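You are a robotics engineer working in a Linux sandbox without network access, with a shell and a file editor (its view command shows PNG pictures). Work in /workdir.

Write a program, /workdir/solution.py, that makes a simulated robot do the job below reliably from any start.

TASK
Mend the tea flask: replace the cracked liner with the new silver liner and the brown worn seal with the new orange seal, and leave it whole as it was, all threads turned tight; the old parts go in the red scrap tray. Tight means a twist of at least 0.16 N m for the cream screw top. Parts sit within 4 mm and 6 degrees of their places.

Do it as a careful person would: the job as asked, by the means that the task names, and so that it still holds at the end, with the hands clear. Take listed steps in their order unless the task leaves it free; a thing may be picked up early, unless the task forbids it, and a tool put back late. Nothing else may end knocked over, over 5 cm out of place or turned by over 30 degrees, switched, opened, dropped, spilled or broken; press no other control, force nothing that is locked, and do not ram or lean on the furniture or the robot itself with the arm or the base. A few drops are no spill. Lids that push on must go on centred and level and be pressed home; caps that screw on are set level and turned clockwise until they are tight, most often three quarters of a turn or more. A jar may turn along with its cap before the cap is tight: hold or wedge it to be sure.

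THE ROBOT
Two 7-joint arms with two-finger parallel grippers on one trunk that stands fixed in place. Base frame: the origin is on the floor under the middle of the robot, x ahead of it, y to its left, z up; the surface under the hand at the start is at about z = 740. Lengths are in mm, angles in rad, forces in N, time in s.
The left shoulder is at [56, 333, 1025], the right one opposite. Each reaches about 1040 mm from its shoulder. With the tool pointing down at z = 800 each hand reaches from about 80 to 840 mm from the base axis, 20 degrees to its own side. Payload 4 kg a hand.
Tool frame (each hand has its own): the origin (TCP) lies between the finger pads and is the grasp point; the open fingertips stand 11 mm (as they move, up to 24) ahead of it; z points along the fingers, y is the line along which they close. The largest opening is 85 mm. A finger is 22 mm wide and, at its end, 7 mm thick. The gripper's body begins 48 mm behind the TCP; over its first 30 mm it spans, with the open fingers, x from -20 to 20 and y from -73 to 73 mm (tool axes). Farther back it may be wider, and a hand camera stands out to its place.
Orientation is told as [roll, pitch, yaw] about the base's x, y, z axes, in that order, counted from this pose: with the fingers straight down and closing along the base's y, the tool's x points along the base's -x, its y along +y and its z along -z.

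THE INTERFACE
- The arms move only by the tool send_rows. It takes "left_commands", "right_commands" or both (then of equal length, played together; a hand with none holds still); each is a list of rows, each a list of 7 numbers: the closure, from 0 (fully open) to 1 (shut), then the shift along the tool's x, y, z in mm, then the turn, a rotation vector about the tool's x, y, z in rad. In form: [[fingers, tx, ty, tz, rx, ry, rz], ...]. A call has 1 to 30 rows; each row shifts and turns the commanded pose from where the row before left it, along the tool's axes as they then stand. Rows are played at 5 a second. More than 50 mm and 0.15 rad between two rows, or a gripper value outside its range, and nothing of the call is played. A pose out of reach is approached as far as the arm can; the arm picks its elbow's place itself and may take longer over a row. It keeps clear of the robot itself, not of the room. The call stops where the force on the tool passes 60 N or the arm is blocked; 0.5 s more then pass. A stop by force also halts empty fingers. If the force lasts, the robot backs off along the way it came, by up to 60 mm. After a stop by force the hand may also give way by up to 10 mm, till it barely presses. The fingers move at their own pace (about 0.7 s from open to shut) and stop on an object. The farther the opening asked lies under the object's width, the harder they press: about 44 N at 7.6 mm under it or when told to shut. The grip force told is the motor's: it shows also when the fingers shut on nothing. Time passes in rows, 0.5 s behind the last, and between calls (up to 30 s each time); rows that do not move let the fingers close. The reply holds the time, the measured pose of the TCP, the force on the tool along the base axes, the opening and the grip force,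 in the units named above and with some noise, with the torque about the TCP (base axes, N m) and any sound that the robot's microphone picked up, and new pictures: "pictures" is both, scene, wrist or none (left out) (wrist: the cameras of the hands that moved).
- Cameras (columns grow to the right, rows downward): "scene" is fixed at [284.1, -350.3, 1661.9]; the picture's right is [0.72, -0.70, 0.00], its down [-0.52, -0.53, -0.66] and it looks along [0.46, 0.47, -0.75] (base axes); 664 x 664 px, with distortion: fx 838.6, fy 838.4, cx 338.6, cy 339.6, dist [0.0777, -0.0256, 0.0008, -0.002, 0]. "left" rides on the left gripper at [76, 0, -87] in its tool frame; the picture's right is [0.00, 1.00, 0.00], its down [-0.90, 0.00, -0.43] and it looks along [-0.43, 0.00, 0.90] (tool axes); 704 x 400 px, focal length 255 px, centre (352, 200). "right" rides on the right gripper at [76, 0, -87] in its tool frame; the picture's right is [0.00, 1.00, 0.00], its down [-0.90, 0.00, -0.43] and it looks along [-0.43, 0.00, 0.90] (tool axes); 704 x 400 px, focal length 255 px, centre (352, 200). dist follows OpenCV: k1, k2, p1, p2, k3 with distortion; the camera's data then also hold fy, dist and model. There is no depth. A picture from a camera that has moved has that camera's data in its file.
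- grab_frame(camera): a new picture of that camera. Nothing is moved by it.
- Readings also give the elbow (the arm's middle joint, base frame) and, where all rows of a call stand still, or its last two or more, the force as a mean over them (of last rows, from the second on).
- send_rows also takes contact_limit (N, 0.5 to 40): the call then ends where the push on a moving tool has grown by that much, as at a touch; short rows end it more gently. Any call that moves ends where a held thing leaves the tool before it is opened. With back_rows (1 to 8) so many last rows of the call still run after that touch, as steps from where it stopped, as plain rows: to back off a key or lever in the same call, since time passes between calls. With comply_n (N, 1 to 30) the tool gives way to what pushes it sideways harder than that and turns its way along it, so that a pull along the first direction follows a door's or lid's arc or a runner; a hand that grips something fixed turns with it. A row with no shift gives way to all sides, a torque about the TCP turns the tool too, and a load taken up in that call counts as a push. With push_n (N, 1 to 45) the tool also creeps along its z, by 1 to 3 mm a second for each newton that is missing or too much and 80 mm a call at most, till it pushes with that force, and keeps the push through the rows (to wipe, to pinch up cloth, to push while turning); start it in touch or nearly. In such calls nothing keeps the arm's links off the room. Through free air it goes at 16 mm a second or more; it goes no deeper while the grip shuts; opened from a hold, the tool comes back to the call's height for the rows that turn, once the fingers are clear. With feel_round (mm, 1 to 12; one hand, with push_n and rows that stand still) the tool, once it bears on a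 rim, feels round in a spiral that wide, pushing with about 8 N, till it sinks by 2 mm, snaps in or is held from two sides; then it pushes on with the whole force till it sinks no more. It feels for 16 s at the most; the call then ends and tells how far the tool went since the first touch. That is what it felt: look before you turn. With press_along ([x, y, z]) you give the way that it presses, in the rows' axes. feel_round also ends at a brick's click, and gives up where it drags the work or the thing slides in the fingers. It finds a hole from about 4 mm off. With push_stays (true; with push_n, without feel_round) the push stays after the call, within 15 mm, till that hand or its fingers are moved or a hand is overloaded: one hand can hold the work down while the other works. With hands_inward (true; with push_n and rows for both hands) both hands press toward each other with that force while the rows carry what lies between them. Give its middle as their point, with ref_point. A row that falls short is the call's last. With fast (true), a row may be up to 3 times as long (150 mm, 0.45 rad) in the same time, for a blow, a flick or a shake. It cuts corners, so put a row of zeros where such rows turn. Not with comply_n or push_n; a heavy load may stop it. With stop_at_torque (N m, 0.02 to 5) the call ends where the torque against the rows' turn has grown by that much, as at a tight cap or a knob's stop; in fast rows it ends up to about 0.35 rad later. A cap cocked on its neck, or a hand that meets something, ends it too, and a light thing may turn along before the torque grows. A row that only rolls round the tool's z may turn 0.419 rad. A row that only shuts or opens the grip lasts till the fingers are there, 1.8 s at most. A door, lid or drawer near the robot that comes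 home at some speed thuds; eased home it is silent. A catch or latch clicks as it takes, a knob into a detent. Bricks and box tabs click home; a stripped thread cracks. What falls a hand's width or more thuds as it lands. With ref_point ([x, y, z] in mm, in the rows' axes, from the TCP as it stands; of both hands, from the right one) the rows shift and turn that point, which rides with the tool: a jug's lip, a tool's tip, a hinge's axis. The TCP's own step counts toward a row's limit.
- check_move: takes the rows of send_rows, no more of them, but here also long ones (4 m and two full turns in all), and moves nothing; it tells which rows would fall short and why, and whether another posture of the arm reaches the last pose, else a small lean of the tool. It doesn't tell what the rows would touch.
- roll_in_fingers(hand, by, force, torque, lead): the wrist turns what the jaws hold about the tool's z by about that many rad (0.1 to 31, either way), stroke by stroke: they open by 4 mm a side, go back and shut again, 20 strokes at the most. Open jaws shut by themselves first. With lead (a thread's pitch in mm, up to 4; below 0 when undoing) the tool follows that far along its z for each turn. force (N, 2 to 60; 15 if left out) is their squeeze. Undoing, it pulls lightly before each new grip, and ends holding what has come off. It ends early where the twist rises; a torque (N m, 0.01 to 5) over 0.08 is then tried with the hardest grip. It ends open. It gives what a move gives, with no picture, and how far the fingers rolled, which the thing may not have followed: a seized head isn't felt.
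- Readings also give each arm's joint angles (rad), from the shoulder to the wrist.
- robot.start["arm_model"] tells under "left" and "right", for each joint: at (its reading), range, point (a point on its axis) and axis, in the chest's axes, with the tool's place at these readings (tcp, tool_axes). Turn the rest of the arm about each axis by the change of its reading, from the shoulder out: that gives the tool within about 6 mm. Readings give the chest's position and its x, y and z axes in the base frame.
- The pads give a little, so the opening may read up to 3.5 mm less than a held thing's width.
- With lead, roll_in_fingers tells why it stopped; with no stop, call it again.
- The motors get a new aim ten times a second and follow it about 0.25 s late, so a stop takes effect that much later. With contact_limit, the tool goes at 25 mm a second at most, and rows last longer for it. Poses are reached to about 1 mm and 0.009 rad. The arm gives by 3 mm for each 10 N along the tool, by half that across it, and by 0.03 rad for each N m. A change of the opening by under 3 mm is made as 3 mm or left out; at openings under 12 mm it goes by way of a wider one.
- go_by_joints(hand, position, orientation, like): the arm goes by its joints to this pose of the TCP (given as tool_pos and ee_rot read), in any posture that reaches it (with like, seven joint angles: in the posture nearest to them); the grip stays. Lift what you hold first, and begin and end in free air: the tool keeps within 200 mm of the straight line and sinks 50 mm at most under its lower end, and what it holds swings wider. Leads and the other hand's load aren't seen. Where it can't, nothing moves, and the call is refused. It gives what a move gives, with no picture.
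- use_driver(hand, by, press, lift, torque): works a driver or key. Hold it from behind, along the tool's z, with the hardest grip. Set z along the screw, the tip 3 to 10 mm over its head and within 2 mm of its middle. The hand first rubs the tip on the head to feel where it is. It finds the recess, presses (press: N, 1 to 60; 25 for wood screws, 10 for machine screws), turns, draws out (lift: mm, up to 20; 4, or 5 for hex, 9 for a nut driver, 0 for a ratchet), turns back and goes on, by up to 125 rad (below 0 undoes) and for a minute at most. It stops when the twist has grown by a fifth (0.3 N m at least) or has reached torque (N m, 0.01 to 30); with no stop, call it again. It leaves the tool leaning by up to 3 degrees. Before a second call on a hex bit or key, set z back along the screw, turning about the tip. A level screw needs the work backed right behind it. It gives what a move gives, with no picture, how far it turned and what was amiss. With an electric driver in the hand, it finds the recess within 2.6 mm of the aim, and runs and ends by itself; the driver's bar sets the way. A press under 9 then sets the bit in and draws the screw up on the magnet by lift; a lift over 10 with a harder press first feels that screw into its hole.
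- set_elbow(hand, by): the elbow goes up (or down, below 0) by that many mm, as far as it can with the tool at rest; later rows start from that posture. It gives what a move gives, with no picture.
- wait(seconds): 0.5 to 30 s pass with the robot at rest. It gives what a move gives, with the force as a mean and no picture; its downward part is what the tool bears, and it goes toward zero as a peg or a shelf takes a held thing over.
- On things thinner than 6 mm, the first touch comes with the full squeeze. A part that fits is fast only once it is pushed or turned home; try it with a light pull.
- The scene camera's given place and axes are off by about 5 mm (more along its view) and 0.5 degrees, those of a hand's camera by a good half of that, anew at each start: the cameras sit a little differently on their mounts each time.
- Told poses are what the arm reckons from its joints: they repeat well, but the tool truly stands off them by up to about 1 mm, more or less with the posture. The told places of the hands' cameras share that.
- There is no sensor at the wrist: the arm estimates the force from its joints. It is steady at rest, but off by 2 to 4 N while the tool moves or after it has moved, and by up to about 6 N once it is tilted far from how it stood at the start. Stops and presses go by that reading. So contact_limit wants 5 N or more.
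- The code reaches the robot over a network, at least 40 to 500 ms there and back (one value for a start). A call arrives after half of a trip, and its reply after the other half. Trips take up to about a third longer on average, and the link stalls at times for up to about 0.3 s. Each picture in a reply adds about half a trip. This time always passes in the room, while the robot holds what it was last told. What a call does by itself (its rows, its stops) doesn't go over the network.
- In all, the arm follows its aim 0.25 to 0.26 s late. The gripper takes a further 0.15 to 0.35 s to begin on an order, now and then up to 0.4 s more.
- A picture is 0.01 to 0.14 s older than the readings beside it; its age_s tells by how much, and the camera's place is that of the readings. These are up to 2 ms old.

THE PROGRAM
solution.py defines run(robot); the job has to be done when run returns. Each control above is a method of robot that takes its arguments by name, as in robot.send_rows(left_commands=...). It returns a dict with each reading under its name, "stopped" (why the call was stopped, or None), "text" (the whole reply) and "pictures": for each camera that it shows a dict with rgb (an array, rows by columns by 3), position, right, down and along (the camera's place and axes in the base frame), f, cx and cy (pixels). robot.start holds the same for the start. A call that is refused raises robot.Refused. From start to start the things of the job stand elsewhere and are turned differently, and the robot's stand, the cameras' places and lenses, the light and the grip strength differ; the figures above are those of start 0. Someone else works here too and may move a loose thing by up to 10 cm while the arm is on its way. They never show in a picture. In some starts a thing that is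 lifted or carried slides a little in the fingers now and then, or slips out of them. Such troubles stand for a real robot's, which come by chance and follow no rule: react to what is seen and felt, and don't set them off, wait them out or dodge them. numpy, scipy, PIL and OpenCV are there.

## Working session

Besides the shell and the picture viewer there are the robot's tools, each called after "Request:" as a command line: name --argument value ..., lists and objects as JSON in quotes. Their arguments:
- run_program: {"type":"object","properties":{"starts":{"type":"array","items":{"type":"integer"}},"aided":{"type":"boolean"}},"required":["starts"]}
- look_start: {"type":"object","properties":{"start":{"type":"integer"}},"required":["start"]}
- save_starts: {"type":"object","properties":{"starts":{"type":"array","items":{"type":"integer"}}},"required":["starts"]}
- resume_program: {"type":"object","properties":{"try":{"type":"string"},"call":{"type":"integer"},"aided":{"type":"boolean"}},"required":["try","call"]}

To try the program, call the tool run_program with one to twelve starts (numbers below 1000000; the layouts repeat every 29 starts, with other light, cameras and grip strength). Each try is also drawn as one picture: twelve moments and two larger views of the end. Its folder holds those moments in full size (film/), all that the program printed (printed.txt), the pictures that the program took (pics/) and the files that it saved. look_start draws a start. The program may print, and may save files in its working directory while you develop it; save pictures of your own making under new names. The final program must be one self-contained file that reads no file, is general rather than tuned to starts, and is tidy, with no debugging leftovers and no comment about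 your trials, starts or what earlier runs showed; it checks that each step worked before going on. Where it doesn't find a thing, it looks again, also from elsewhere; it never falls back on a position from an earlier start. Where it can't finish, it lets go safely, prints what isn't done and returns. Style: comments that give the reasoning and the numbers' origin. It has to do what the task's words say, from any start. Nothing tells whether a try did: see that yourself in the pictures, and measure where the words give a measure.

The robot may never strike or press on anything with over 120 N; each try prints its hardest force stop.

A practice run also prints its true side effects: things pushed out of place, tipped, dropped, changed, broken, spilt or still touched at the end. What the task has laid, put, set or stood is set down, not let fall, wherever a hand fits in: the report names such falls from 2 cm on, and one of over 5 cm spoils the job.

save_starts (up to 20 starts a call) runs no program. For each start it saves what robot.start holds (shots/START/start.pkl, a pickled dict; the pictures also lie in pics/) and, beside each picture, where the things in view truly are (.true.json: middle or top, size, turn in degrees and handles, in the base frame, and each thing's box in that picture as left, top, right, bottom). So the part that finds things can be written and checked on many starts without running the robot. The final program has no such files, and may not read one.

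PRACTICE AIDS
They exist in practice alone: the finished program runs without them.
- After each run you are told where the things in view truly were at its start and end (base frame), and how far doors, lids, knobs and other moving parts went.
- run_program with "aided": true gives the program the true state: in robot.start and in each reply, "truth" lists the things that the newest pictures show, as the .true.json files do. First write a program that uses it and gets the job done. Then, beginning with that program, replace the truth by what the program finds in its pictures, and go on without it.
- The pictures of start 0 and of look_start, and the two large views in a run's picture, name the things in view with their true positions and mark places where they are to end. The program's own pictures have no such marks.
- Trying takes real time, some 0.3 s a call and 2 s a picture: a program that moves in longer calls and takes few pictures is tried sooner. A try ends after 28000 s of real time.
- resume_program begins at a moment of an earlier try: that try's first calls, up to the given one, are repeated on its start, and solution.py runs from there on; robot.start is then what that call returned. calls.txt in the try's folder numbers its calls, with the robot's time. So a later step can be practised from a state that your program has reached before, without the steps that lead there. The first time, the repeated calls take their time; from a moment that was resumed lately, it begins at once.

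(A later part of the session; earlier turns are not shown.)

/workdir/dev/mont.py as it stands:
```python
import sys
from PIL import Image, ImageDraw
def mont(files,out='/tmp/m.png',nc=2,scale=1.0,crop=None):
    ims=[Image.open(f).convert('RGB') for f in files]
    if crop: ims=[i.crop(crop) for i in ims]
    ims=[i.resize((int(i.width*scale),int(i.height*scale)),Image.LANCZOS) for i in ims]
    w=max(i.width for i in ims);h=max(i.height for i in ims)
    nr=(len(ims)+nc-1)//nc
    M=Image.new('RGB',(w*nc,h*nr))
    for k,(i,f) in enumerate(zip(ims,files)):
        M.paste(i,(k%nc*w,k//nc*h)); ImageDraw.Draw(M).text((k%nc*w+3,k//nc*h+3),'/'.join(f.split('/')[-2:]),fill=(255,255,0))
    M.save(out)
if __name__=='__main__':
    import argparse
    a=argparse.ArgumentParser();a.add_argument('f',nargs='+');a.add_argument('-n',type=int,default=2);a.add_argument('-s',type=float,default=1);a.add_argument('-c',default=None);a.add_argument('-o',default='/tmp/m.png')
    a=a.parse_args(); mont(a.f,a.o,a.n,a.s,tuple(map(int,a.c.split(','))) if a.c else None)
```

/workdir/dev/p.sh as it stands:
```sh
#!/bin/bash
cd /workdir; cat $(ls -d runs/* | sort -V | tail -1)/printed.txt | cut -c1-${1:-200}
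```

Request:
resume_program --try "013_start0" --call 82 --aided true

```text
start 0: the program ran to its end; ended at 206 s after 42 calls; force stops 0; side effects: fl old liner is still touched; fl jacket is still touched; picture: runs/018_start0/film.png
truly, at the start (base frame, mm): teal tea flask middle [668.0, 236.0, 811.0], turned -89.0 degrees; new silver liner middle [636.0, 442.0, 829.0], turned 170.0 degrees; new orange seal middle [703.0, 546.0, 756.0], turned -133.0 degrees; teal flask cup middle [668.0, 260.0, 947.0], turned -89.0 degrees; cream screw top middle [668.0, 260.0, 903.0], turned -89.0 degrees; scrap top [699.0, -73.0, 753.0], turned -92.0 degrees
truly, at the end (base frame, mm): teal tea flask middle [420.0, 56.0, 803.0], turned -90.0 degrees; new silver liner middle [636.0, 442.0, 829.0], turned 170.0 degrees; black collar middle [410.0, 540.0, 754.0], turned -50.0 degrees; new orange seal middle [703.0, 546.0, 756.0], turned -133.0 degrees; teal flask cup middle [370.0, 419.0, 763.0], turned -44.0 degrees; cream screw top middle [400.0, 301.0, 782.0], turned 20.0 degrees; black stopper middle [400.0, 301.0, 822.0], turned 20.0 degrees; cracked liner middle [419.0, 81.0, 961.0], turned -90.0 degrees; brown worn seal middle [658.0, -47.0, 760.0], turned -79.0 degrees; scrap top [700.0, -74.0, 753.0], turned -92.0 degrees; red scrap tray middle [700.0, -74.0, 764.0], turned -92.0 degrees; grey painted board middle [712.0, 231.0, 744.0], turned -92.0 degrees
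3.8 stop=None
       T black collar [420.0, 80.0, 893.0] [90.0, 90.0, 28.0] yaw -90.0 tilt 0 [879.0, 907.0]
       T cracked liner [420.0, 80.0, 826.0] [76.0, 76.0, 160.0] yaw -90.0 tilt 0 [746.0, 906.0]
[182.9] go left p=[419.3, 80.3, 980.5] r=[0.003, 0.0, 1.501] F=[-0.8, -1.2, -0.1] T=[-0.07, -0.2, 0.24] w=54.9 g=43.8 stop=None
[186.9] go left p=[409.7, 540.5, 979.8] r=[0.0, 0.002, 2.199] F=[-1.4, -1.6, -1.5] T=[-0.17, -0.38, 0.07] w=54.9 g=43.9 stop=None
[188.7] go left p=[409.8, 540.1, 789.6] r=[0.0, 0.003, 2.197] F=[-1.6, -1.7, 0.3] T=[-0.12, -0.48, 0.08] w=54.9 g=44.0 stop=None
[190.3] go left p=[410.2, 540.2, 778.0] r=[0.0, 0.003, 2.197] F=[0.3, -0.7, -0.5] T=[-0.15, -0.15, 0.05] w=54.9 g=43.7 stop=stopped in row 5 (left hand): the force on the tool changed by as much as was asked; the commanded pose now lies on the row's line, as far along as the tool got
     | stopped in row 5 (left hand): the force on the tool changed by as much as was asked; the commanded pose now lies on the row's line, as far along as the tool got
[191.5] jaws 70.0 left p=[410.2, 540.2, 778.0] r=[0.0, 0.003, 2.197] F=[0.3, -0.8, -0.5] T=[-0.14, -0.15, 0.06] w=70.9 g=0.1 stop=None
       T black collar [410.0, 540.0, 754.0] [90.0, 90.0, 28.0] yaw -50.0 tilt 0 [740.0, 768.0]
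[192.8] go left p=[410.2, 540.1, 840.0] r=[0.0, 0.003, 2.197] F=[0.3, -0.5, 0.3] T=[-0.28, -0.11, -0.11] w=70.9 g=0.0 stop=None
[194.8] go left p=[410.1, 540.5, 980.1] r=[0.0, 0.003, 2.197] F=[0.5, -0.3, 0.7] T=[-0.16, -0.13, 0.16] w=70.9 g=0.2 stop=None
[198.1] go left p=[420.4, 80.3, 980.2] r=[0.002, -0.003, 1.498] F=[-0.3, -2.0, -0.2] T=[-0.03, -0.19, 0.13] w=70.9 g=0.0 stop=None
[200.1] go left p=[420.4, 80.2, 900.3] r=[0.0, 0.0, 1.499] F=[0.4, -1.3, 0.0] T=[-0.09, 0.17, 0.15] w=70.9 g=0.1 stop=None
[202.1] jaws 0.0 left p=[420.3, 80.2, 900.2] r=[0.0, 0.002, 1.499] F=[0.2, -1.3, 0.3] T=[-0.07, 0.15, 0.13] w=42.0 g=43.4 stop=None
       T cracked liner [420.0, 80.0, 826.0] [76.0, 76.0, 160.0] yaw -90.0 tilt 0 [746.0, 906.0]
[204.3] go left p=[419.8, 81.0, 1035.1] r=[0.0, 0.0, 1.499] F=[-0.3, -2.0, -1.2] T=[-0.01, -0.17, 0.12] w=42.0 g=43.1 stop=None
       T cracked liner [420.0, 81.0, 961.0] [76.0, 76.0, 160.0] yaw -90.0 tilt 0 [881.0, 1041.0]
[205.6] wait left p=[419.7, 81.0, 1034.8] r=[0.0, 0.0, 1.499] F=[-0.3, -2.0, -1.3] T=[0.01, -0.17, 0.1] w=42.0 g=43.5 stop=None
[205.6] wait right p=[419.2, -3.7, 826.1] r=[-0.012, 1.224, -1.581] F=[-2.1, -2.2, -3.6] T=[0.71, -0.31, -0.17] w=13.7 g=43.7 stop=None
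```

```bash
cd /workdir; dev/p.sh 150| head -48; cd $(ls -d runs/* | tail -1); tail -5 calls.txt; python3 ../../dev/mont.py c?.png -s 1.1 -n 4 -c 152,0,552,400
```

```text
like [ 0.6   0.35  0.    1.58 -0.    1.21  1.04]
[150.3] posture left p=[419.6, 80.5, 1000.0] r=[0.003, 0.002, 1.503] F=[-0.2, -2.0, 1.3] T=[0.02, -0.29, 0.18] w=84.8 g=0.0 stop=None
   q [0.604, 0.349, 0.002, 1.581, -0.003, 1.213, 1.04]
[152.1] jaws 24.0 left p=[419.6, 80.5, 1000.2] r=[0.002, 0.002, 1.503] F=[-0.3, -1.9, 1.4] T=[0.0, -0.29, 0.18] w=24.4 g=0.0 stop=None
[153.3] go left p=[401.2, 81.9, 944.5] r=[0.003, 0.002, 1.503] F=[0.0, -1.3, 0.2] T=[-0.17, -0.15, -0.02] w=24.4 g=0.1 stop=None
[155.0] go left p=[402.0, 81.8, 927.4] r=[0.003, 0.002, 1.503] F=[-1.0, -1.1, 0.1] T=[-0.21, -0.34, 0.0] w=24.4 g=0.1 stop=None
[156.6] jaws 0.0 left p=[402.1, 81.7, 927.4] r=[0.002, 0.002, 1.503] F=[-0.8, -1.1, 0.1] T=[-0.2, -0.34, 0.01] w=14.0 g=43.9 stop=None
       T brown worn seal [420.0, 80.0, 904.0] [51.0, 51.0, 14.0] yaw -91.0 tilt 1 [896.0, 911.0]
       T cracked liner [420.0, 80.0, 826.0] [76.0, 76.0, 160.0] yaw -90.0 tilt 0 [746.0, 906.0]
[157.9] pull left p=[401.4, 81.8, 932.3] r=[0.002, 0.002, 1.503] F=[-0.2, -1.1, -1.5] T=[-0.11, -0.3, -0.15] w=14.0 g=44.0 stop=None
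       T brown worn seal [420.0, 80.0, 908.0] [51.0, 51.0, 14.0] yaw -91.0 tilt 1 [901.0, 916.0]
       T cracked liner [420.0, 80.0, 826.0] [76.0, 76.0, 160.0] yaw -90.0 tilt 0 [746.0, 906.0]
[159.1] pull left p=[401.5, 82.0, 937.2] r=[0.002, 0.002, 1.503] F=[0.1, -1.1, -2.4] T=[-0.14, -0.17, -0.24] w=14.0 g=44.0 stop=None
       T brown worn seal [420.0, 80.0, 913.0] [51.0, 51.0, 14.0] yaw -91.0 tilt 1 [906.0, 921.0]
       T cracked liner [420.0, 80.0, 826.0] [76.0, 76.0, 160.0] yaw -90.0 tilt 0 [746.0, 906.0]
[160.3] pull left p=[401.4, 81.9, 942.2] r=[0.002, 0.002, 1.503] F=[-1.7, -0.7, -2.4] T=[-0.24, -0.37, -0.22] w=14.0 g=43.7 stop=None
       T brown worn seal [420.0, 80.0, 918.0] [51.0, 51.0, 14.0] yaw -91.0 tilt 1 [911.0, 926.0]
       T cracked liner [420.0, 80.0, 826.0] [76.0, 76.0, 160.0] yaw -90.0 tilt 0 [746.0, 906.0]
[161.8] go left p=[401.7, 81.3, 959.8] r=[0.002, 0.002, 1.503] F=[-0.1, -1.9, -0.6] T=[0.08, -0.17, -0.02] w=14.0 g=42.9 stop=None
[164.6] go left p=[639.2, -45.7, 959.2] r=[0.002, 0.002, 1.503] F=[-0.1, -0.7, 0.1] T=[-0.36, -0.06, 0.03] w=13.7 g=43.8 stop=None
[166.3] go left p=[640.0, -45.2, 799.2] r=[0.003, 0.002, 1.503] F=[1.2, -0.8, -1.3] T=[-0.34, 0.25, -0.09] w=13.7 g=44.0 stop=None
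[167.9] go left p=[640.4, -45.6, 784.5] r=[0.002, 0.002, 1.503] F=[-1.1, -1.3, 0.8] T=[-0.06, -0.13, 0.18] w=13.7 g=43.9 stop=stopped in row 5 (left h
     | stopped in row 5 (left hand): the force on the tool changed by as much as was asked; the commanded pose now lies on the row's line, as far alon
[169.2] jaws 22.0 left p=[640.3, -45.6, 784.4] r=[0.002, 0.002, 1.503] F=[-0.8, -1.5, 0.2] T=[-0.08, -0.12, 0.19] w=22.4 g=0.1 stop=None
       T brown worn seal [658.0, -47.0, 760.0] [51.0, 51.0, 14.0] yaw -79.0 tilt 0 [753.0, 767.0]
[171.1] go left p=[639.5, -45.6, 960.9] r=[0.002, 0.002, 1.503] F=[0.2, -0.8, 1.3] T=[-0.27, -0.08, 0.14] w=22.4 g=0.0 stop=None
[173.8] go left p=[419.6, 80.5, 960.1] r=[0.002, 0.0, 1.501] F=[0.9, -1.0, -0.1] T=[-0.05, -0.08, -0.07] w=77.2 g=0.1 stop=None
[176.0] go left p=[420.1, 80.9, 902.8] r=[0.003, 0.0, 1.501] F=[-0.1, -2.1, 0.1] T=[0.03, -0.23, 0.0] w=77.2 g=0.0 stop=None
[177.9] jaws 0.0 left p=[420.1, 80.8, 903.2] r=[0.003, 0.0, 1.501] F=[-0.2, -2.2, 0.0] T=[0.04, -0.25, 0.01] w=54.9 g=43.5 stop=None
       T black collar [420.0, 80.0, 879.0] [90.0, 90.0, 28.0] yaw -90.0 tilt 0 [865.0, 893.0]
       T cracked liner [420.0, 80.0, 826.0] [76.0, 76.0, 160.0] yaw -90.0 tilt 0 [746.0, 906.0]
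[179.2] pull left p=[419.7, 80.8, 907.8] r=[0.003, 0.0, 1.501] F=[-1.2, -1.5, -0.7] T=[-0.02, -0.38, 0.02] w=54.9 g=44.1 stop=None
       T black collar [420.0, 81.0, 884.0] [90.0, 90.0, 28.0] yaw -90.0 tilt 0 [870.0, 898.0]
       T cracked liner [420.0, 80.0, 826.0] [76.0, 76.0, 160.0] yaw -90.0 tilt 0 [746.0, 906.0]
[180.4] pull left p=[420.3, 80.4, 912.4] r=[0.003, 0.0, 1.501] F=[-1.0, -2.0, -0.3] T=[-0.01, -0.31, 0.17] w=54.9 g=43.8 stop=None
       T black collar [420.0, 80.0, 888.0] [90.0, 90.0, 28.0] yaw -90.0 tilt 0 [874.0, 902.0]
       T cracked liner [420.0, 80.0, 826.0] [76.0, 76.0, 160.0] yaw -90.0 tilt 0 [746.0, 906.0]
[181.6] pull left p=[420.2, 80.4, 917.5] r=[0.003, 0.0, 1.501] F=[-0.1, -1.0, -0.5] T=[-0.1, -0.22, 0.09] w=54.9 g=43.8 stop=None
       T black collar [420.0, 80.0, 893.0] [90.0, 90.0, 28.0] yaw -90.0 tilt 0 [879.0, 907.0]
       T cracked liner [420.0, 80.0, 826.0] [76.0, 76.0, 160.0] yaw -90.0 tilt 0 [746.0, 906.0]
[182.9] go left p=[419.3, 80.3, 980.5] r=[0.003, 0.0, 1.501] F=[-0.8, -1.2, -0.1] T=[-0.07, -0.2, 0.24] w=54.9 g=43.8 stop=None
[186.9] go left p=[409.7, 540.5, 979.8] r=[0.0, 0.002, 2.199] F=[-1.4, -1.6, -1.5] T=[-0.17, -0.38, 0.07] w=54.9 g=43.9 stop=None
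[188.7] go left p=[409.8, 540.1, 789.6] r=[0.0, 0.003, 2.197] F=[-1.6, -1.7, 0.3] T=[-0.12, -0.48, 0.08] w=54.9 g=44.0 stop=None
[190.3] go left p=[410.2, 540.2, 778.0] r=[0.0, 0.003, 2.197] F=[0.3, -0.7, -0.5] T=[-0.15, -0.15, 0.05] w=54.9 g=43.7 stop=stopped in row 5 (left han
     | stopped in row 5 (left hand): the force on the tool changed by as much as was asked; the commanded pose now lies on the row's line, as far alon
[191.5] jaws 70.0 left p=[410.2, 540.2, 778.0] r=[0.0, 0.003, 2.197] F=[0.3, -0.8, -0.5] T=[-0.14, -0.15, 0.06] w=70.9 g=0.1 stop=None
       T black collar [410.0, 540.0, 754.0] [90.0, 90.0, 28.0] yaw -50.0 tilt 0 [740.0, 768.0]
[192.8] go left p=[410.2, 540.1, 840.0] r=[0.0, 0.003, 2.197] F=[0.3, -0.5, 0.3] T=[-0.28, -0.11, -0.11] w=70.9 g=0.0 stop=None
120 202.1 s send_rows
121 204.3 s send_rows
122 205.6 s wait
123 205.7 s grab_frame
124 206.1 s grab_frame
```

View /tmp/m.png

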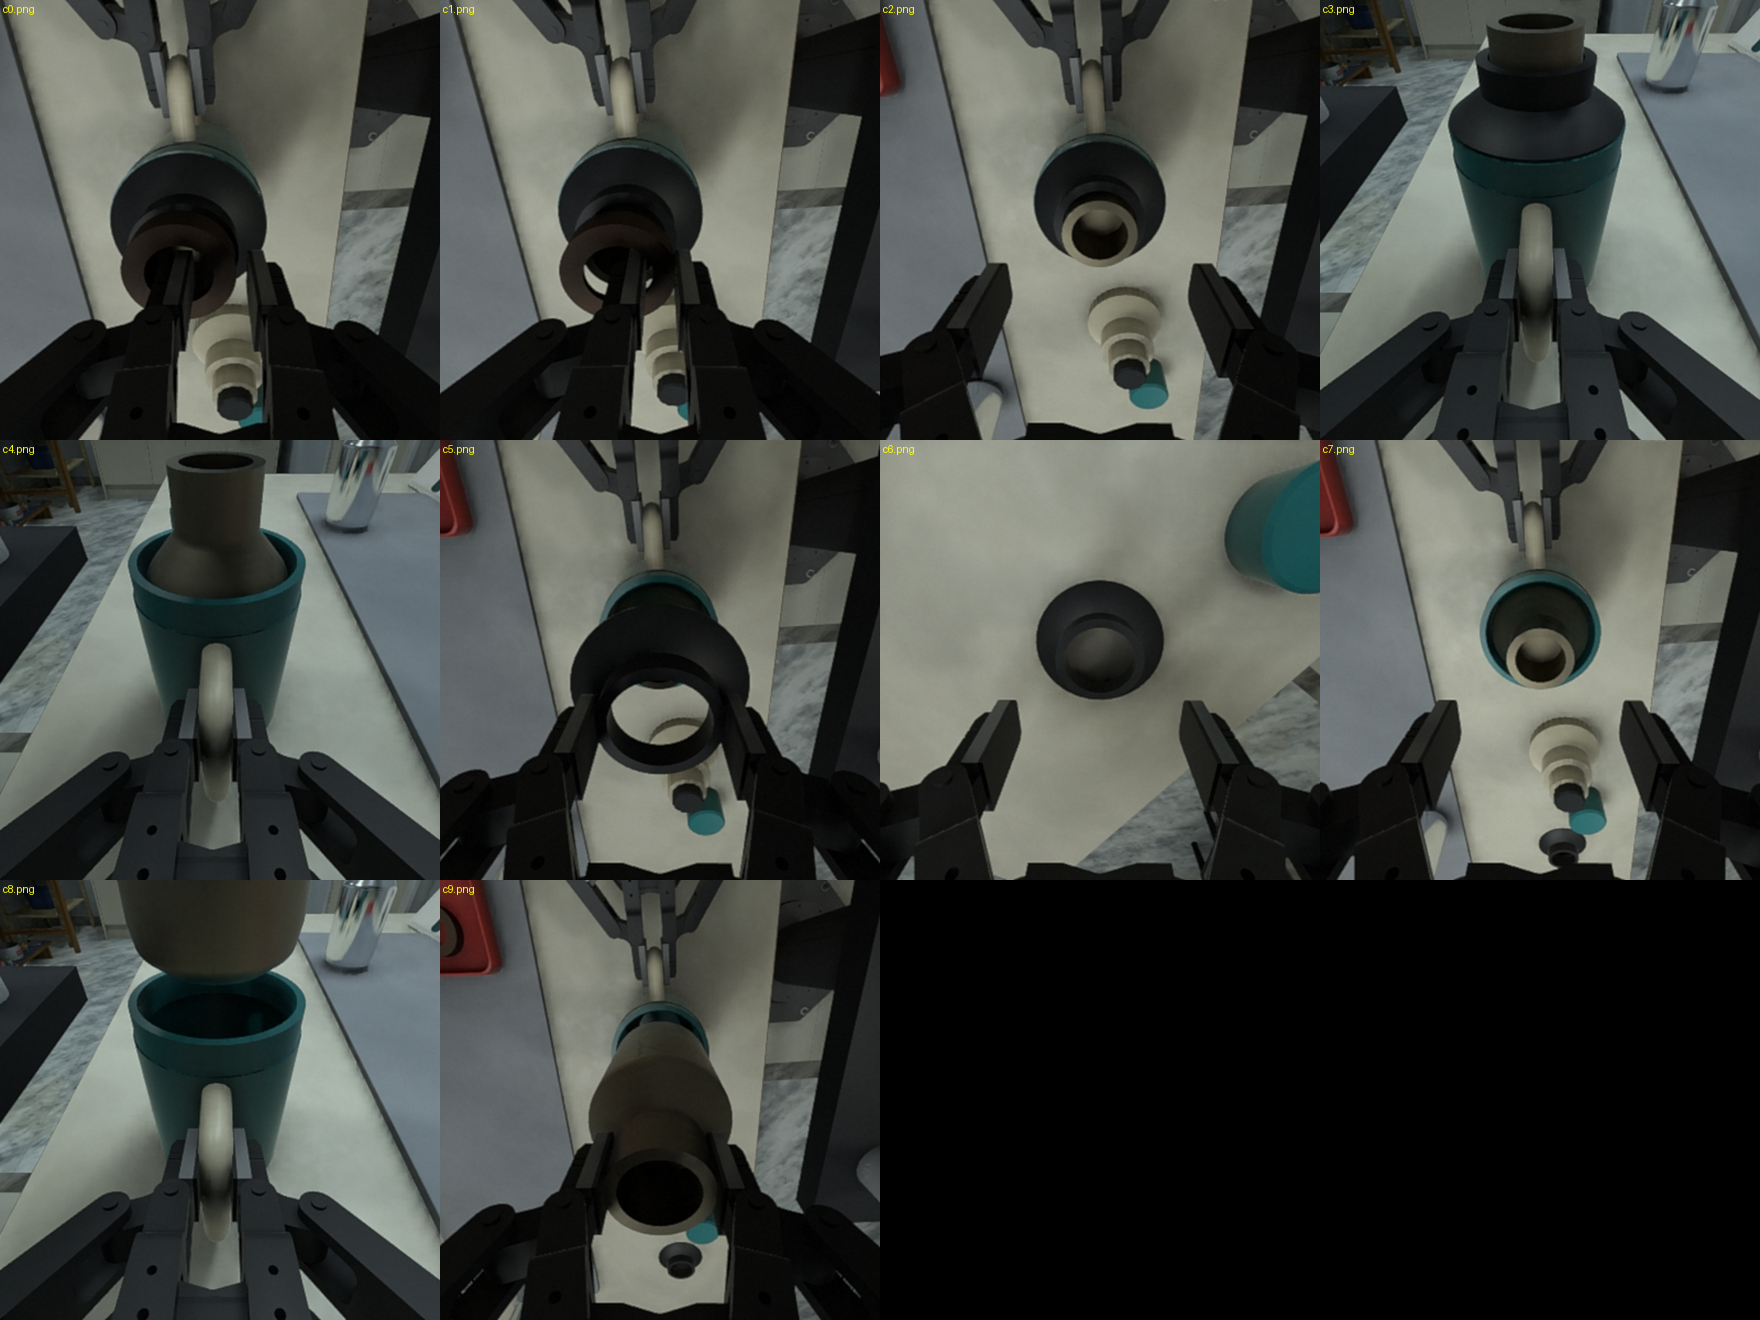

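```bash
cd /workdir; ls; ls dev runs; cat dev/base.py; cat dev/kin.py; cat solution.py
```

```text
dev
pics
runs
shots
solution.py
start0
dev:
__pycache__
base.py
kin.py
mont.py
p.sh
side.py

runs:
003_start0
004_start0
005_start0
006_start0
007_start0
008_start0
009_start0
010_start0
011_start0
012_start0
013_start0
014_start0
015_start0
016_start0
017_start0
018_start0
import math, os, pickle
import numpy as np, cv2
from scipy.spatial.transform import Rotation as Rot
from PIL import Image
np.set_printoptions(precision=2, suppress=True, linewidth=160)
DOWN = np.diag([-1.0, 1.0, -1.0])
def rot(rpy): return Rot.from_euler('xyz', rpy).as_matrix() @ DOWN
def rpy_of(R): return Rot.from_matrix(R @ DOWN).as_euler('xyz')
def down(yaw=0.0, pitch=0.0, roll=0.0): return rot([roll, pitch, yaw])
class Bot:
    def __init__(s, robot):
        s.r = robot; s.last = robot.start
        s.grip = {h: 0.0 if robot.start[h+'_gripper_width']>84 else (1.0 if robot.start[h+'_grip_force']>5 else 1-robot.start[h+'_gripper_width']/85) for h in ('left','right')}
        s.n=0; s.truth={}
        s.note(robot.start)
    def note(s, rep):
        if 'left_tool_pos' in rep: s.last = rep
        t = rep.get('truth')
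        if t:
            things = t['things'] if isinstance(t, dict) and 'things' in t else t
            if isinstance(things, dict):
                tt=[]
                for v in things.values(): tt += (v['things'] if isinstance(v,dict) else v)
                things=tt
            for x in things: s.truth[x['name']] = x
        return rep
    def pos(s,h): return np.array(s.last[h+'_tool_pos'],float)
    def R(s,h): return rot(s.last[h+'_ee_rot'])
    def show(s,h,tag=''):
        l=s.last
        print(f"[{l['time']:.1f}] {tag} {h} p={l[h+'_tool_pos']} r={l[h+'_ee_rot']} F={l[h+'_contact_force']} T={l[h+'_ft_torque']} w={l[h+'_gripper_width']} g={l[h+'_grip_force']} stop={l.get('stopped')}")
    def extra(s):
        for ln in s.last['text'].split('\n'):
            if not ln.startswith(('left_','right_','time','chest')): print('     |',ln)
    def rows(s,h,p0,R0,p1,R1,step=40,turn=0.14,grip=None):
        g = s.grip[h] if grip is None else grip
        rv = Rot.from_matrix(R0.T@R1).as_rotvec(); d=np.asarray(p1,float)-p0
        n=max(1,math.ceil(np.linalg.norm(d)/step),math.ceil(np.linalg.norm(rv)/turn))
        out=[];R=R0
        for i in range(n):
            out.append([g,*(R.T@d/n),*(rv/n)]); R=R@Rot.from_rotvec(rv/n).as_matrix()
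        return [[float(v) for v in r] for r in out]
    def send(s,h,rows,**kw):
        while rows:
            rep=s.note(s.r.send_rows(**{h+'_commands':rows[:30]},**kw)); s.grip[h]=rows[:30][-1][0]; rows=rows[30:]
            if rep['stopped']: break
        return rep
    def go(s,h,p,R=None,step=40,turn=0.14,grip=None,tag='go',**kw):
        R = s.R(h) if R is None else R
        rep=s.send(h,s.rows(h,s.pos(h),s.R(h),p,R,step,turn,grip),**kw)
        s.show(h,tag); s.extra(); return rep
    def jaws(s,h,width):
        g=min(1,max(0,1-width/85.))
        rep=s.send(h,[[g,0,0,0,0,0,0]]); s.show(h,'jaws %.1f'%width); s.extra(); return rep
    def snap(s,cam,name):
        rep=s.note(s.r.grab_frame(camera=cam)); p=rep['pictures'][cam]
        Image.fromarray(p['rgb']).save(name+'.png')
        pickle.dump({'pic':p,'truth':rep.get('truth'),'read':{k:v for k,v in s.last.items() if k not in('pictures','truth')}},open(name+'.pkl','wb'))
        return p

def _go(s,h,p,R=None,step=40,turn=0.14,grip=None,tag='go',settle=1,**kw):
    if not hasattr(s,'aim'): s.aim={}
    p0,R0=s.aim.get(h,(s.pos(h),s.R(h)))
    R = R0 if R is None else R
    rows=s.rows(h,p0,R0,p,R,step,turn,grip)
    rows+= [[rows[-1][0],0,0,0,0,0,0]]*settle
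    rep=s.send(h,rows,**kw)
    s.aim[h]=(np.array(p,float),R)
    if rep['stopped'] or 'out of reach' in rep['text'] or kw.get('push_n') or kw.get('comply_n'): s.aim.pop(h)
    s.show(h,tag); s.extra(); return rep
Bot.go=_go
def _raw(s,h,rows,tag='raw',**kw):
    rep=s.send(h,[[s.grip[h],*map(float,r)] for r in rows],**kw)
    if hasattr(s,'aim'): s.aim.pop(h,None)
    s.show(h,tag); s.extra(); return rep
Bot.raw=_raw
def _extra(s):
    for ln in s.last['text'].split('\n'):
        if not ln.startswith(('left_','right_','time','chest')) and 'joints allow' not in ln: print('     |',ln)
Bot.extra=_extra
def _wait(s,t=0.6):
    s.note(s.r.wait(seconds=t)); s.show('left','wait'); s.show('right','wait'); s.extra()
Bot.wait=_wait
def side(az,dip):
    "tool z points along azimuth az+pi, dipping by dip; camera above"
    return down(az,math.pi/2-dip)
def _tr(s,*names):
    for n in names:
        for k,t in s.truth.items():
            if n in k: print('       T',k,t.get('centre',t.get('top')),t['size'],'yaw',t['yaw'],'tilt',t.get('tilt'),t.get('foot_top_z'))
Bot.tr=_tr
import numpy as np, pickle
from scipy.spatial.transform import Rotation as Rot
from base import *
class Arm:
    def __init__(s,start,h):
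        m=start['arm_model'][h]; s.at=np.array(m['at']); s.rng=np.array(m['range'])
        s.pt=np.array(m['point'])+np.array(start['chest position']); s.ax=np.array(m['axis']); s.ax/=np.linalg.norm(s.ax,axis=1)[:,None]
        s.tcp=np.array(m['tcp'])+np.array(start['chest position']); s.R0=Rot.from_matrix(np.array(m['tool_axes']).T).as_matrix()
    def fk(s,q):
        R=np.eye(3);t=np.zeros(3);P=[];A=[]
        Rs=Rot.from_rotvec(s.ax*(q-s.at)[:,None]).as_matrix()
        for i in range(7):
            P.append(R@s.pt[i]+t);A.append(R@s.ax[i])
            t=R@(s.pt[i]-Rs[i]@s.pt[i])+t; R=R@Rs[i]
        return R@s.tcp+t,R@s.R0,np.array(P),np.array(A)
    def ik(s,p,R,q,it=60):
        q=q.copy()
        for _ in range(it):
            p0,R0,P,A=s.fk(q)
            e=np.r_[(p-p0)/300,Rot.from_matrix(R@R0.T).as_rotvec()]
            if np.linalg.norm(e)<1e-4: return q,True
            J=np.vstack([np.cross(A,p0-P).T/300,A.T])
            dq=J.T@np.linalg.solve(J@J.T+1e-3*np.eye(6),e)
            q=np.clip(q+dq*min(1,.3/np.abs(dq).max()),s.rng[:,0],s.rng[:,1])
        return q,False
if __name__=='__main__':
    st=pickle.load(open('/workdir/shots/0/start.pkl','rb'))
    for h in('left','right'):
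        a=Arm(st,h);p,R,P,A=a.fk(np.zeros(7));print(h,p,'\n',R,'\n',P,'\n',A)
def natural(a,h,p,R,swivel=0.0):
    "planar elbow-up posture (joint 3 = swivel) reaching p,R"
    w=np.asarray(p)-R[:,2]*309.5
    sh=a.pt[0]
    az=math.atan2(w[1]-sh[1],w[0]-sh[0]); sg=-1 if h=='left' else 1
    best=None
    for q7 in (0,2,-2):
      for q5 in (0,1,-1):
        q=np.array([sg*az,0.6,swivel,1.3,q5,1.2,q7],float); ok=False
        for _ in range(60):
            p0,R0,P,A=a.fk(q)
            e=np.r_[(p-p0)/300,Rot.from_matrix(R@R0.T).as_rotvec()]
            if np.linalg.norm(e)<1e-3: ok=True;break
            J=np.vstack([np.cross(A,p0-P).T/300,A.T]); J[:,2]=0
            dq=J.T@np.linalg.solve(J@J.T+1e-3*np.eye(6),e)
            q=np.clip(q+dq*min(1,.4/np.abs(dq).max()),a.rng[:,0],a.rng[:,1])
        if ok:
            m=np.min(np.minimum(q-a.rng[:,0],a.rng[:,1]-q))-0.1*abs(q[4])
            if best is None or m>best[0]: best=(m,q)
    return None if best is None else best[1]
ST=pickle.load(open('/workdir/shots/0/start.pkl','rb'))
ARMS={h:Arm(ST,h) for h in('left','right')}
def _posture(s,h,p,R,swivel=0.0):
    p=np.array(p,float)
    q=natural(ARMS[h],h,p,R,swivel); print('like',q)
    s.note(s.r.go_by_joints(hand=h,position=[float(v) for v in p],orientation=[float(v) for v in rpy_of(R)],like=[float(v) for v in q]))
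    if not hasattr(s,'aim'): s.aim={}
    s.aim[h]=(p,R); s.show(h,'posture'); print('   q',s.last[h+'_joint angles']); s.extra()
Bot.posture=_posture
import sys, os
sys.path.insert(0,'/workdir/dev')
from base import *
from kin import *
def run(robot):
    b=Bot(robot)
    W=np.array([419.8,80.3]); Y=1.5
    R=down(Y)
    b.posture('left',[*W,1000],R); b.jaws('left',24)
    u=R[:,1][:2]
    b.go('left',[*(W+u*18.3),945])
    b.go('left',[*(W+u*18.3),910+24-7],step=5,contact_limit=6)
    b.snap('left','c0')
    b.jaws('left',0); b.tr('brown','cracked')
    for i in range(3):
        b.raw('left',[[0,0,-5,0,0,0],[0]*6,[0]*6],'pull'); b.tr('brown','cracked')
    b.snap('left','c1')
    b.go('left',[*(W+u*18.3),960])
    T=np.array([640,-45.])
    b.go('left',[*T,960])
    b.go('left',[*T,800])
    b.go('left',[*T,775],step=5,contact_limit=6)
    b.jaws('left',22); b.tr('brown')
    b.go('left',[*T,960])
    b.go('left',[*W,960],grip=0.1)
    b.snap('left','c2')
    b.snap('right','c3')
    b.go('left',[*W,740+141+22],step=20)
    b.jaws('left',0); b.tr('collar','cracked')
    for i in range(3):
        b.raw('left',[[0,0,-5,0,0,0],[0]*6,[0]*6],'pull'); b.tr('collar','cracked')
    b.go('left',[*W,980])
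    b.snap('right','c4')
    b.snap('left','c5')
    P=np.array([410,540.])
    b.go('left',[*P,980],down(2.2))
    b.go('left',[*P,790])
    b.go('left',[*P,770],step=5,contact_limit=6)
    b.jaws('left',70); b.tr('collar')
    b.go('left',[*P,840])
    b.snap('left','c6')
    b.go('left',[*P,980])
    b.go('left',[*W,980],R)
    b.snap('left','c7')
    b.go('left',[*W,740+6+132+22],step=20)
    b.jaws('left',0); b.tr('cracked')
    b.go('left',[*W,1035],step=20); b.tr('cracked')
    b.wait()
    b.snap('right','c8')
    T=np.array([660,-20.])
    T=np.array([650,-60.])
    b.snap('left','c9')
```

View /workdir/start0/pics/000_scene.png

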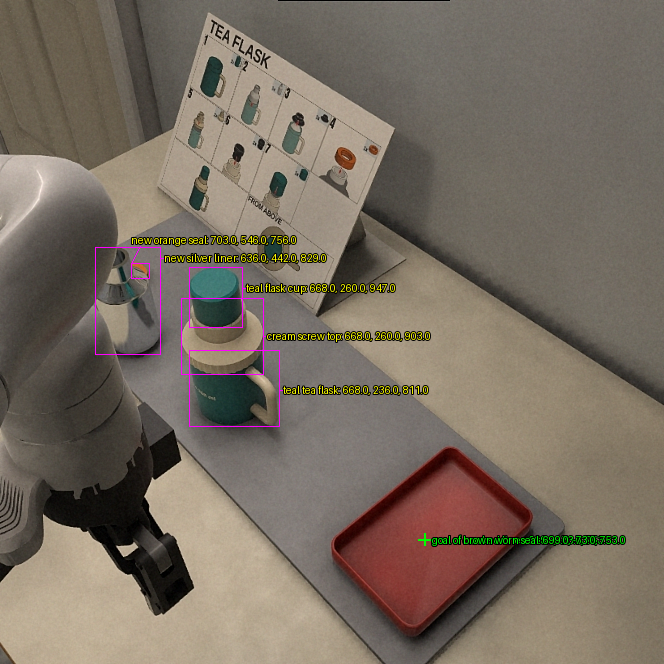

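```bash
cd /workdir; ls shots/0 shots/0/pics; cat shots/0/pics/*left*.true.json | head -c 3500; echo; cat runs/018_start0/printed.txt | tail -40; ls runs/018_start0; cat dev/mont.py dev/p.sh
```

```text
shots/0:
pics
start.pkl

shots/0/pics:
000_left.json
000_left.png
000_left.true.json
000_right.json
000_right.png
000_right.true.json
000_scene.json
000_scene.png
000_scene.true.json
{"time_s": 0.0, "things": [{"name": "teal tea flask", "centre": [668.0, 236.0, 811.0], "size": [142.0, 94.0, 125.0], "yaw": -89.0, "tilt": 0, "foot_top_z": [749.0, 874.0], "box": [264, 221, 341, 275]}, {"name": "new silver liner", "centre": [636.0, 442.0, 829.0], "size": [76.0, 76.0, 160.0], "yaw": 170.0, "tilt": 0, "foot_top_z": [749.0, 909.0], "box": [389, 214, 440, 292]}, {"name": "new orange seal", "centre": [703.0, 546.0, 756.0], "size": [51.0, 51.0, 14.0], "yaw": -133.0, "tilt": 0, "foot_top_z": [749.0, 763.0], "box": [439, 244, 447, 263]}, {"name": "teal flask cup", "centre": [668.0, 260.0, 947.0], "size": [58.0, 58.0, 46.0], "yaw": -89.0, "tilt": 0, "foot_top_z": [924.0, 970.0], "box": [280, 290, 325, 344]}, {"name": "cream screw top", "centre": [668.0, 260.0, 903.0], "size": [101.0, 101.0, 85.0], "yaw": -89.0, "tilt": 0, "foot_top_z": [861.0, 946.0], "box": [280, 252, 341, 313]}, {"name": "scrap", "top": [699.0, -73.0, 753.0], "size": [134.0, 204.0], "yaw": -92.0}]}
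       T cracked liner [420.0, 80.0, 826.0] [76.0, 76.0, 160.0] yaw -90.0 tilt 0 [746.0, 906.0]
[161.8] go left p=[401.7, 81.3, 959.8] r=[0.002, 0.002, 1.503] F=[-0.1, -1.9, -0.6] T=[0.08, -0.17, -0.02] w=14.0 g=42.9 stop=None
[164.6] go left p=[639.2, -45.7, 959.2] r=[0.002, 0.002, 1.503] F=[-0.1, -0.7, 0.1] T=[-0.36, -0.06, 0.03] w=13.7 g=43.8 stop=None
[166.3] go left p=[640.0, -45.2, 799.2] r=[0.003, 0.002, 1.503] F=[1.2, -0.8, -1.3] T=[-0.34, 0.25, -0.09] w=13.7 g=44.0 stop=None
[167.9] go left p=[640.4, -45.6, 784.5] r=[0.002, 0.002, 1.503] F=[-1.1, -1.3, 0.8] T=[-0.06, -0.13, 0.18] w=13.7 g=43.9 stop=stopped in row 5 (left hand): the force on the tool changed by as much as was asked; the commanded pose now lies on the row's line, as far along as the tool got
     | stopped in row 5 (left hand): the force on the tool changed by as much as was asked; the commanded pose now lies on the row's line, as far along as the tool got
[169.2] jaws 22.0 left p=[640.3, -45.6, 784.4] r=[0.002, 0.002, 1.503] F=[-0.8, -1.5, 0.2] T=[-0.08, -0.12, 0.19] w=22.4 g=0.1 stop=None
       T brown worn seal [658.0, -47.0, 760.0] [51.0, 51.0, 14.0] yaw -79.0 tilt 0 [753.0, 767.0]
[171.1] go left p=[639.5, -45.6, 960.9] r=[0.002, 0.002, 1.503] F=[0.2, -0.8, 1.3] T=[-0.27, -0.08, 0.14] w=22.4 g=0.0 stop=None
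[173.8] go left p=[419.6, 80.5, 960.1] r=[0.002, 0.0, 1.501] F=[0.9, -1.0, -0.1] T=[-0.05, -0.08, -0.07] w=77.2 g=0.1 stop=None
[176.0] go left p=[420.1, 80.9, 902.8] r=[0.003, 0.0, 1.501] F=[-0.1, -2.1, 0.1] T=[0.03, -0.23, 0.0] w=77.2 g=0.0 stop=None
[177.9] jaws 0.0 left p=[420.1, 80.8, 903.2] r=[0.003, 0.0, 1.501] F=[-0.2, -2.2, 0.0] T=[0.04, -0.25, 0.01] w=54.9 g=43.5 stop=None
       T black collar [420.0, 80.0, 879.0] [90.0, 90.0, 28.0] yaw -90.0 tilt 0 [865.0, 893.0]
       T cracked liner [420.0, 80.0, 826.0] [76.0, 76.0, 160.0] yaw -90.0 tilt 0 [746.0, 906.0]
[179.2] pull left p=[419.7, 80.8, 907.8] r=[0.003, 0.0, 1.501] F=[-1.2, -1.5, -0.7] T=[-0.02, -0.38, 0.02] w=54.9 g=44.1 stop=None
       T black collar [420.0, 81.0, 884.0] [90.0, 90.0, 28.0] yaw -90.0 tilt 0 [870.0, 898.0]
       T cracked liner [420.0, 80.0, 826.0] [76.0, 76.0, 160.0] yaw -90.0 tilt 0 [746.0, 906.0]
[180.4] pull left p=[420.3, 80.4, 912.4] r=[0.003, 0.0, 1.501] F=[-1.0, -2.0, -0.3] T=[-0.01, -0.31, 0.17] w=54.9 g=43.8 stop=None
       T black collar [420.0, 80.0, 888.0] [90.0, 90.0, 28.0] yaw -90.0 tilt 0 [874.0, 902.0]
       T cracked liner [420.0, 80.0, 826.0] [76.0, 76.0, 160.0] yaw -90.0 tilt 0 [746.0, 906.0]
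[181.6] pull left p=[420.2, 80.4, 917.5] r=[0.003, 0.0, 1.501] F=[-0.1, -1.0, -0.5] T=[-0.1, -0.22, 0.09] w=54.9 g=43.8 stop=None
       T black collar [420.0, 80.0, 893.0] [90.0, 90.0, 28.0] yaw -90.0 tilt 0 [879.0, 907.0]
       T cracked liner [420.0, 80.0, 826.0] [76.0, 76.0, 160.0] yaw -90.0 tilt 0 [746.0, 906.0]
[182.9] go left p=[419.3, 80.3, 980.5] r=[0.003, 0.0, 1.501] F=[-0.8, -1.2, -0.1] T=[-0.07, -0.2, 0.24] w=54.9 g=43.8 stop=None
[186.9] go left p=[409.7, 540.5, 979.8] r=[0.0, 0.002, 2.199] F=[-1.4, -1.6, -1.5] T=[-0.17, -0.38, 0.07] w=54.9 g=43.9 stop=None
[188.7] go left p=[409.8, 540.1, 789.6] r=[0.0, 0.003, 2.197] F=[-1.6, -1.7, 0.3] T=[-0.12, -0.48, 0.08] w=54.9 g=44.0 stop=None
[190.3] go left p=[410.2, 540.2, 778.0] r=[0.0, 0.003, 2.197] F=[0.3, -0.7, -0.5] T=[-0.15, -0.15, 0.05] w=54.9 g=43.7 stop=stopped in row 5 (left hand): the force on the tool changed by as much as was asked; the commanded pose now lies on the row's line, as far along as the tool got
     | stopped in row 5 (left hand): the force on the tool changed by as much as was asked; the commanded pose now lies on the row's line, as far along as the tool got
[191.5] jaws 70.0 left p=[410.2, 540.2, 778.0] r=[0.0, 0.003, 2.197] F=[0.3, -0.8, -0.5] T=[-0.14, -0.15, 0.06] w=70.9 g=0.1 stop=None
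       T black collar [410.0, 540.0, 754.0] [90.0, 90.0, 28.0] yaw -50.0 tilt 0 [740.0, 768.0]
[192.8] go left p=[410.2, 540.1, 840.0] r=[0.0, 0.003, 2.197] F=[0.3, -0.5, 0.3] T=[-0.28, -0.11, -0.11] w=70.9 g=0.0 stop=None
[194.8] go left p=[410.1, 540.5, 980.1] r=[0.0, 0.003, 2.197] F=[0.5, -0.3, 0.7] T=[-0.16, -0.13, 0.16] w=70.9 g=0.2 stop=None
[198.1] go left p=[420.4, 80.3, 980.2] r=[0.002, -0.003, 1.498] F=[-0.3, -2.0, -0.2] T=[-0.03, -0.19, 0.13] w=70.9 g=0.0 stop=None
[200.1] go left p=[420.4, 80.2, 900.3] r=[0.0, 0.0, 1.499] F=[0.4, -1.3, 0.0] T=[-0.09, 0.17, 0.15] w=70.9 g=0.1 stop=None
[202.1] jaws 0.0 left p=[420.3, 80.2, 900.2] r=[0.0, 0.002, 1.499] F=[0.2, -1.3, 0.3] T=[-0.07, 0.15, 0.13] w=42.0 g=43.4 stop=None
       T cracked liner [420.0, 80.0, 826.0] [76.0, 76.0, 160.0] yaw -90.0 tilt 0 [746.0, 906.0]
[204.3] go left p=[419.8, 81.0, 1035.1] r=[0.0, 0.0, 1.499] F=[-0.3, -2.0, -1.2] T=[-0.01, -0.17, 0.12] w=42.0 g=43.1 stop=None
       T cracked liner [420.0, 81.0, 961.0] [76.0, 76.0, 160.0] yaw -90.0 tilt 0 [881.0, 1041.0]
[205.6] wait left p=[419.7, 81.0, 1034.8] r=[0.0, 0.0, 1.499] F=[-0.3, -2.0, -1.3] T=[0.01, -0.17, 0.1] w=42.0 g=43.5 stop=None
[205.6] wait right p=[419.2, -3.7, 826.1] r=[-0.012, 1.224, -1.581] F=[-2.1, -2.2, -3.6] T=[0.71, -0.31, -0.17] w=13.7 g=43.7 stop=None
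c0.pkl
c0.png
c1.pkl
c1.png
c2.pkl
c2.png
c3.pkl
c3.png
c4.pkl
c4.png
c5.pkl
c5.png
c6.pkl
c6.png
c7.pkl
c7.png
c8.pkl
c8.png
c9.pkl
c9.png
calls.txt
film
film.png
pics
printed.txt
solution.py
import sys
from PIL import Image, ImageDraw
def mont(files,out='/tmp/m.png',nc=2,scale=1.0,crop=None):
    ims=[Image.open(f).convert('RGB') for f in files]
    if crop: ims=[i.crop(crop) for i in ims]
    ims=[i.resize((int(i.width*scale),int(i.height*scale)),Image.LANCZOS) for i in ims]
    w=max(i.width for i in ims);h=max(i.height for i in ims)
    nr=(len(ims)+nc-1)//nc
    M=Image.new('RGB',(w*nc,h*nr))
    for k,(i,f) in enumerate(zip(ims,files)):
        M.paste(i,(k%nc*w,k//nc*h)); ImageDraw.Draw(M).text((k%nc*w+3,k//nc*h+3),'/'.join(f.split('/')[-2:]),fill=(255,255,0))
    M.save(out)
if __name__=='__main__':
    import argparse
    a=argparse.ArgumentParser();a.add_argument('f',nargs='+');a.add_argument('-n',type=int,default=2);a.add_argument('-s',type=float,default=1);a.add_argument('-c',default=None);a.add_argument('-o',default='/tmp/m.png')
    a=a.parse_args(); mont(a.f,a.o,a.n,a.s,tuple(map(int,a.c.split(','))) if a.c else None)
#!/bin/bash
cd /workdir; cat $(ls -d runs/* | sort -V | tail -1)/printed.txt | cut -c1-${1:-200}
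```

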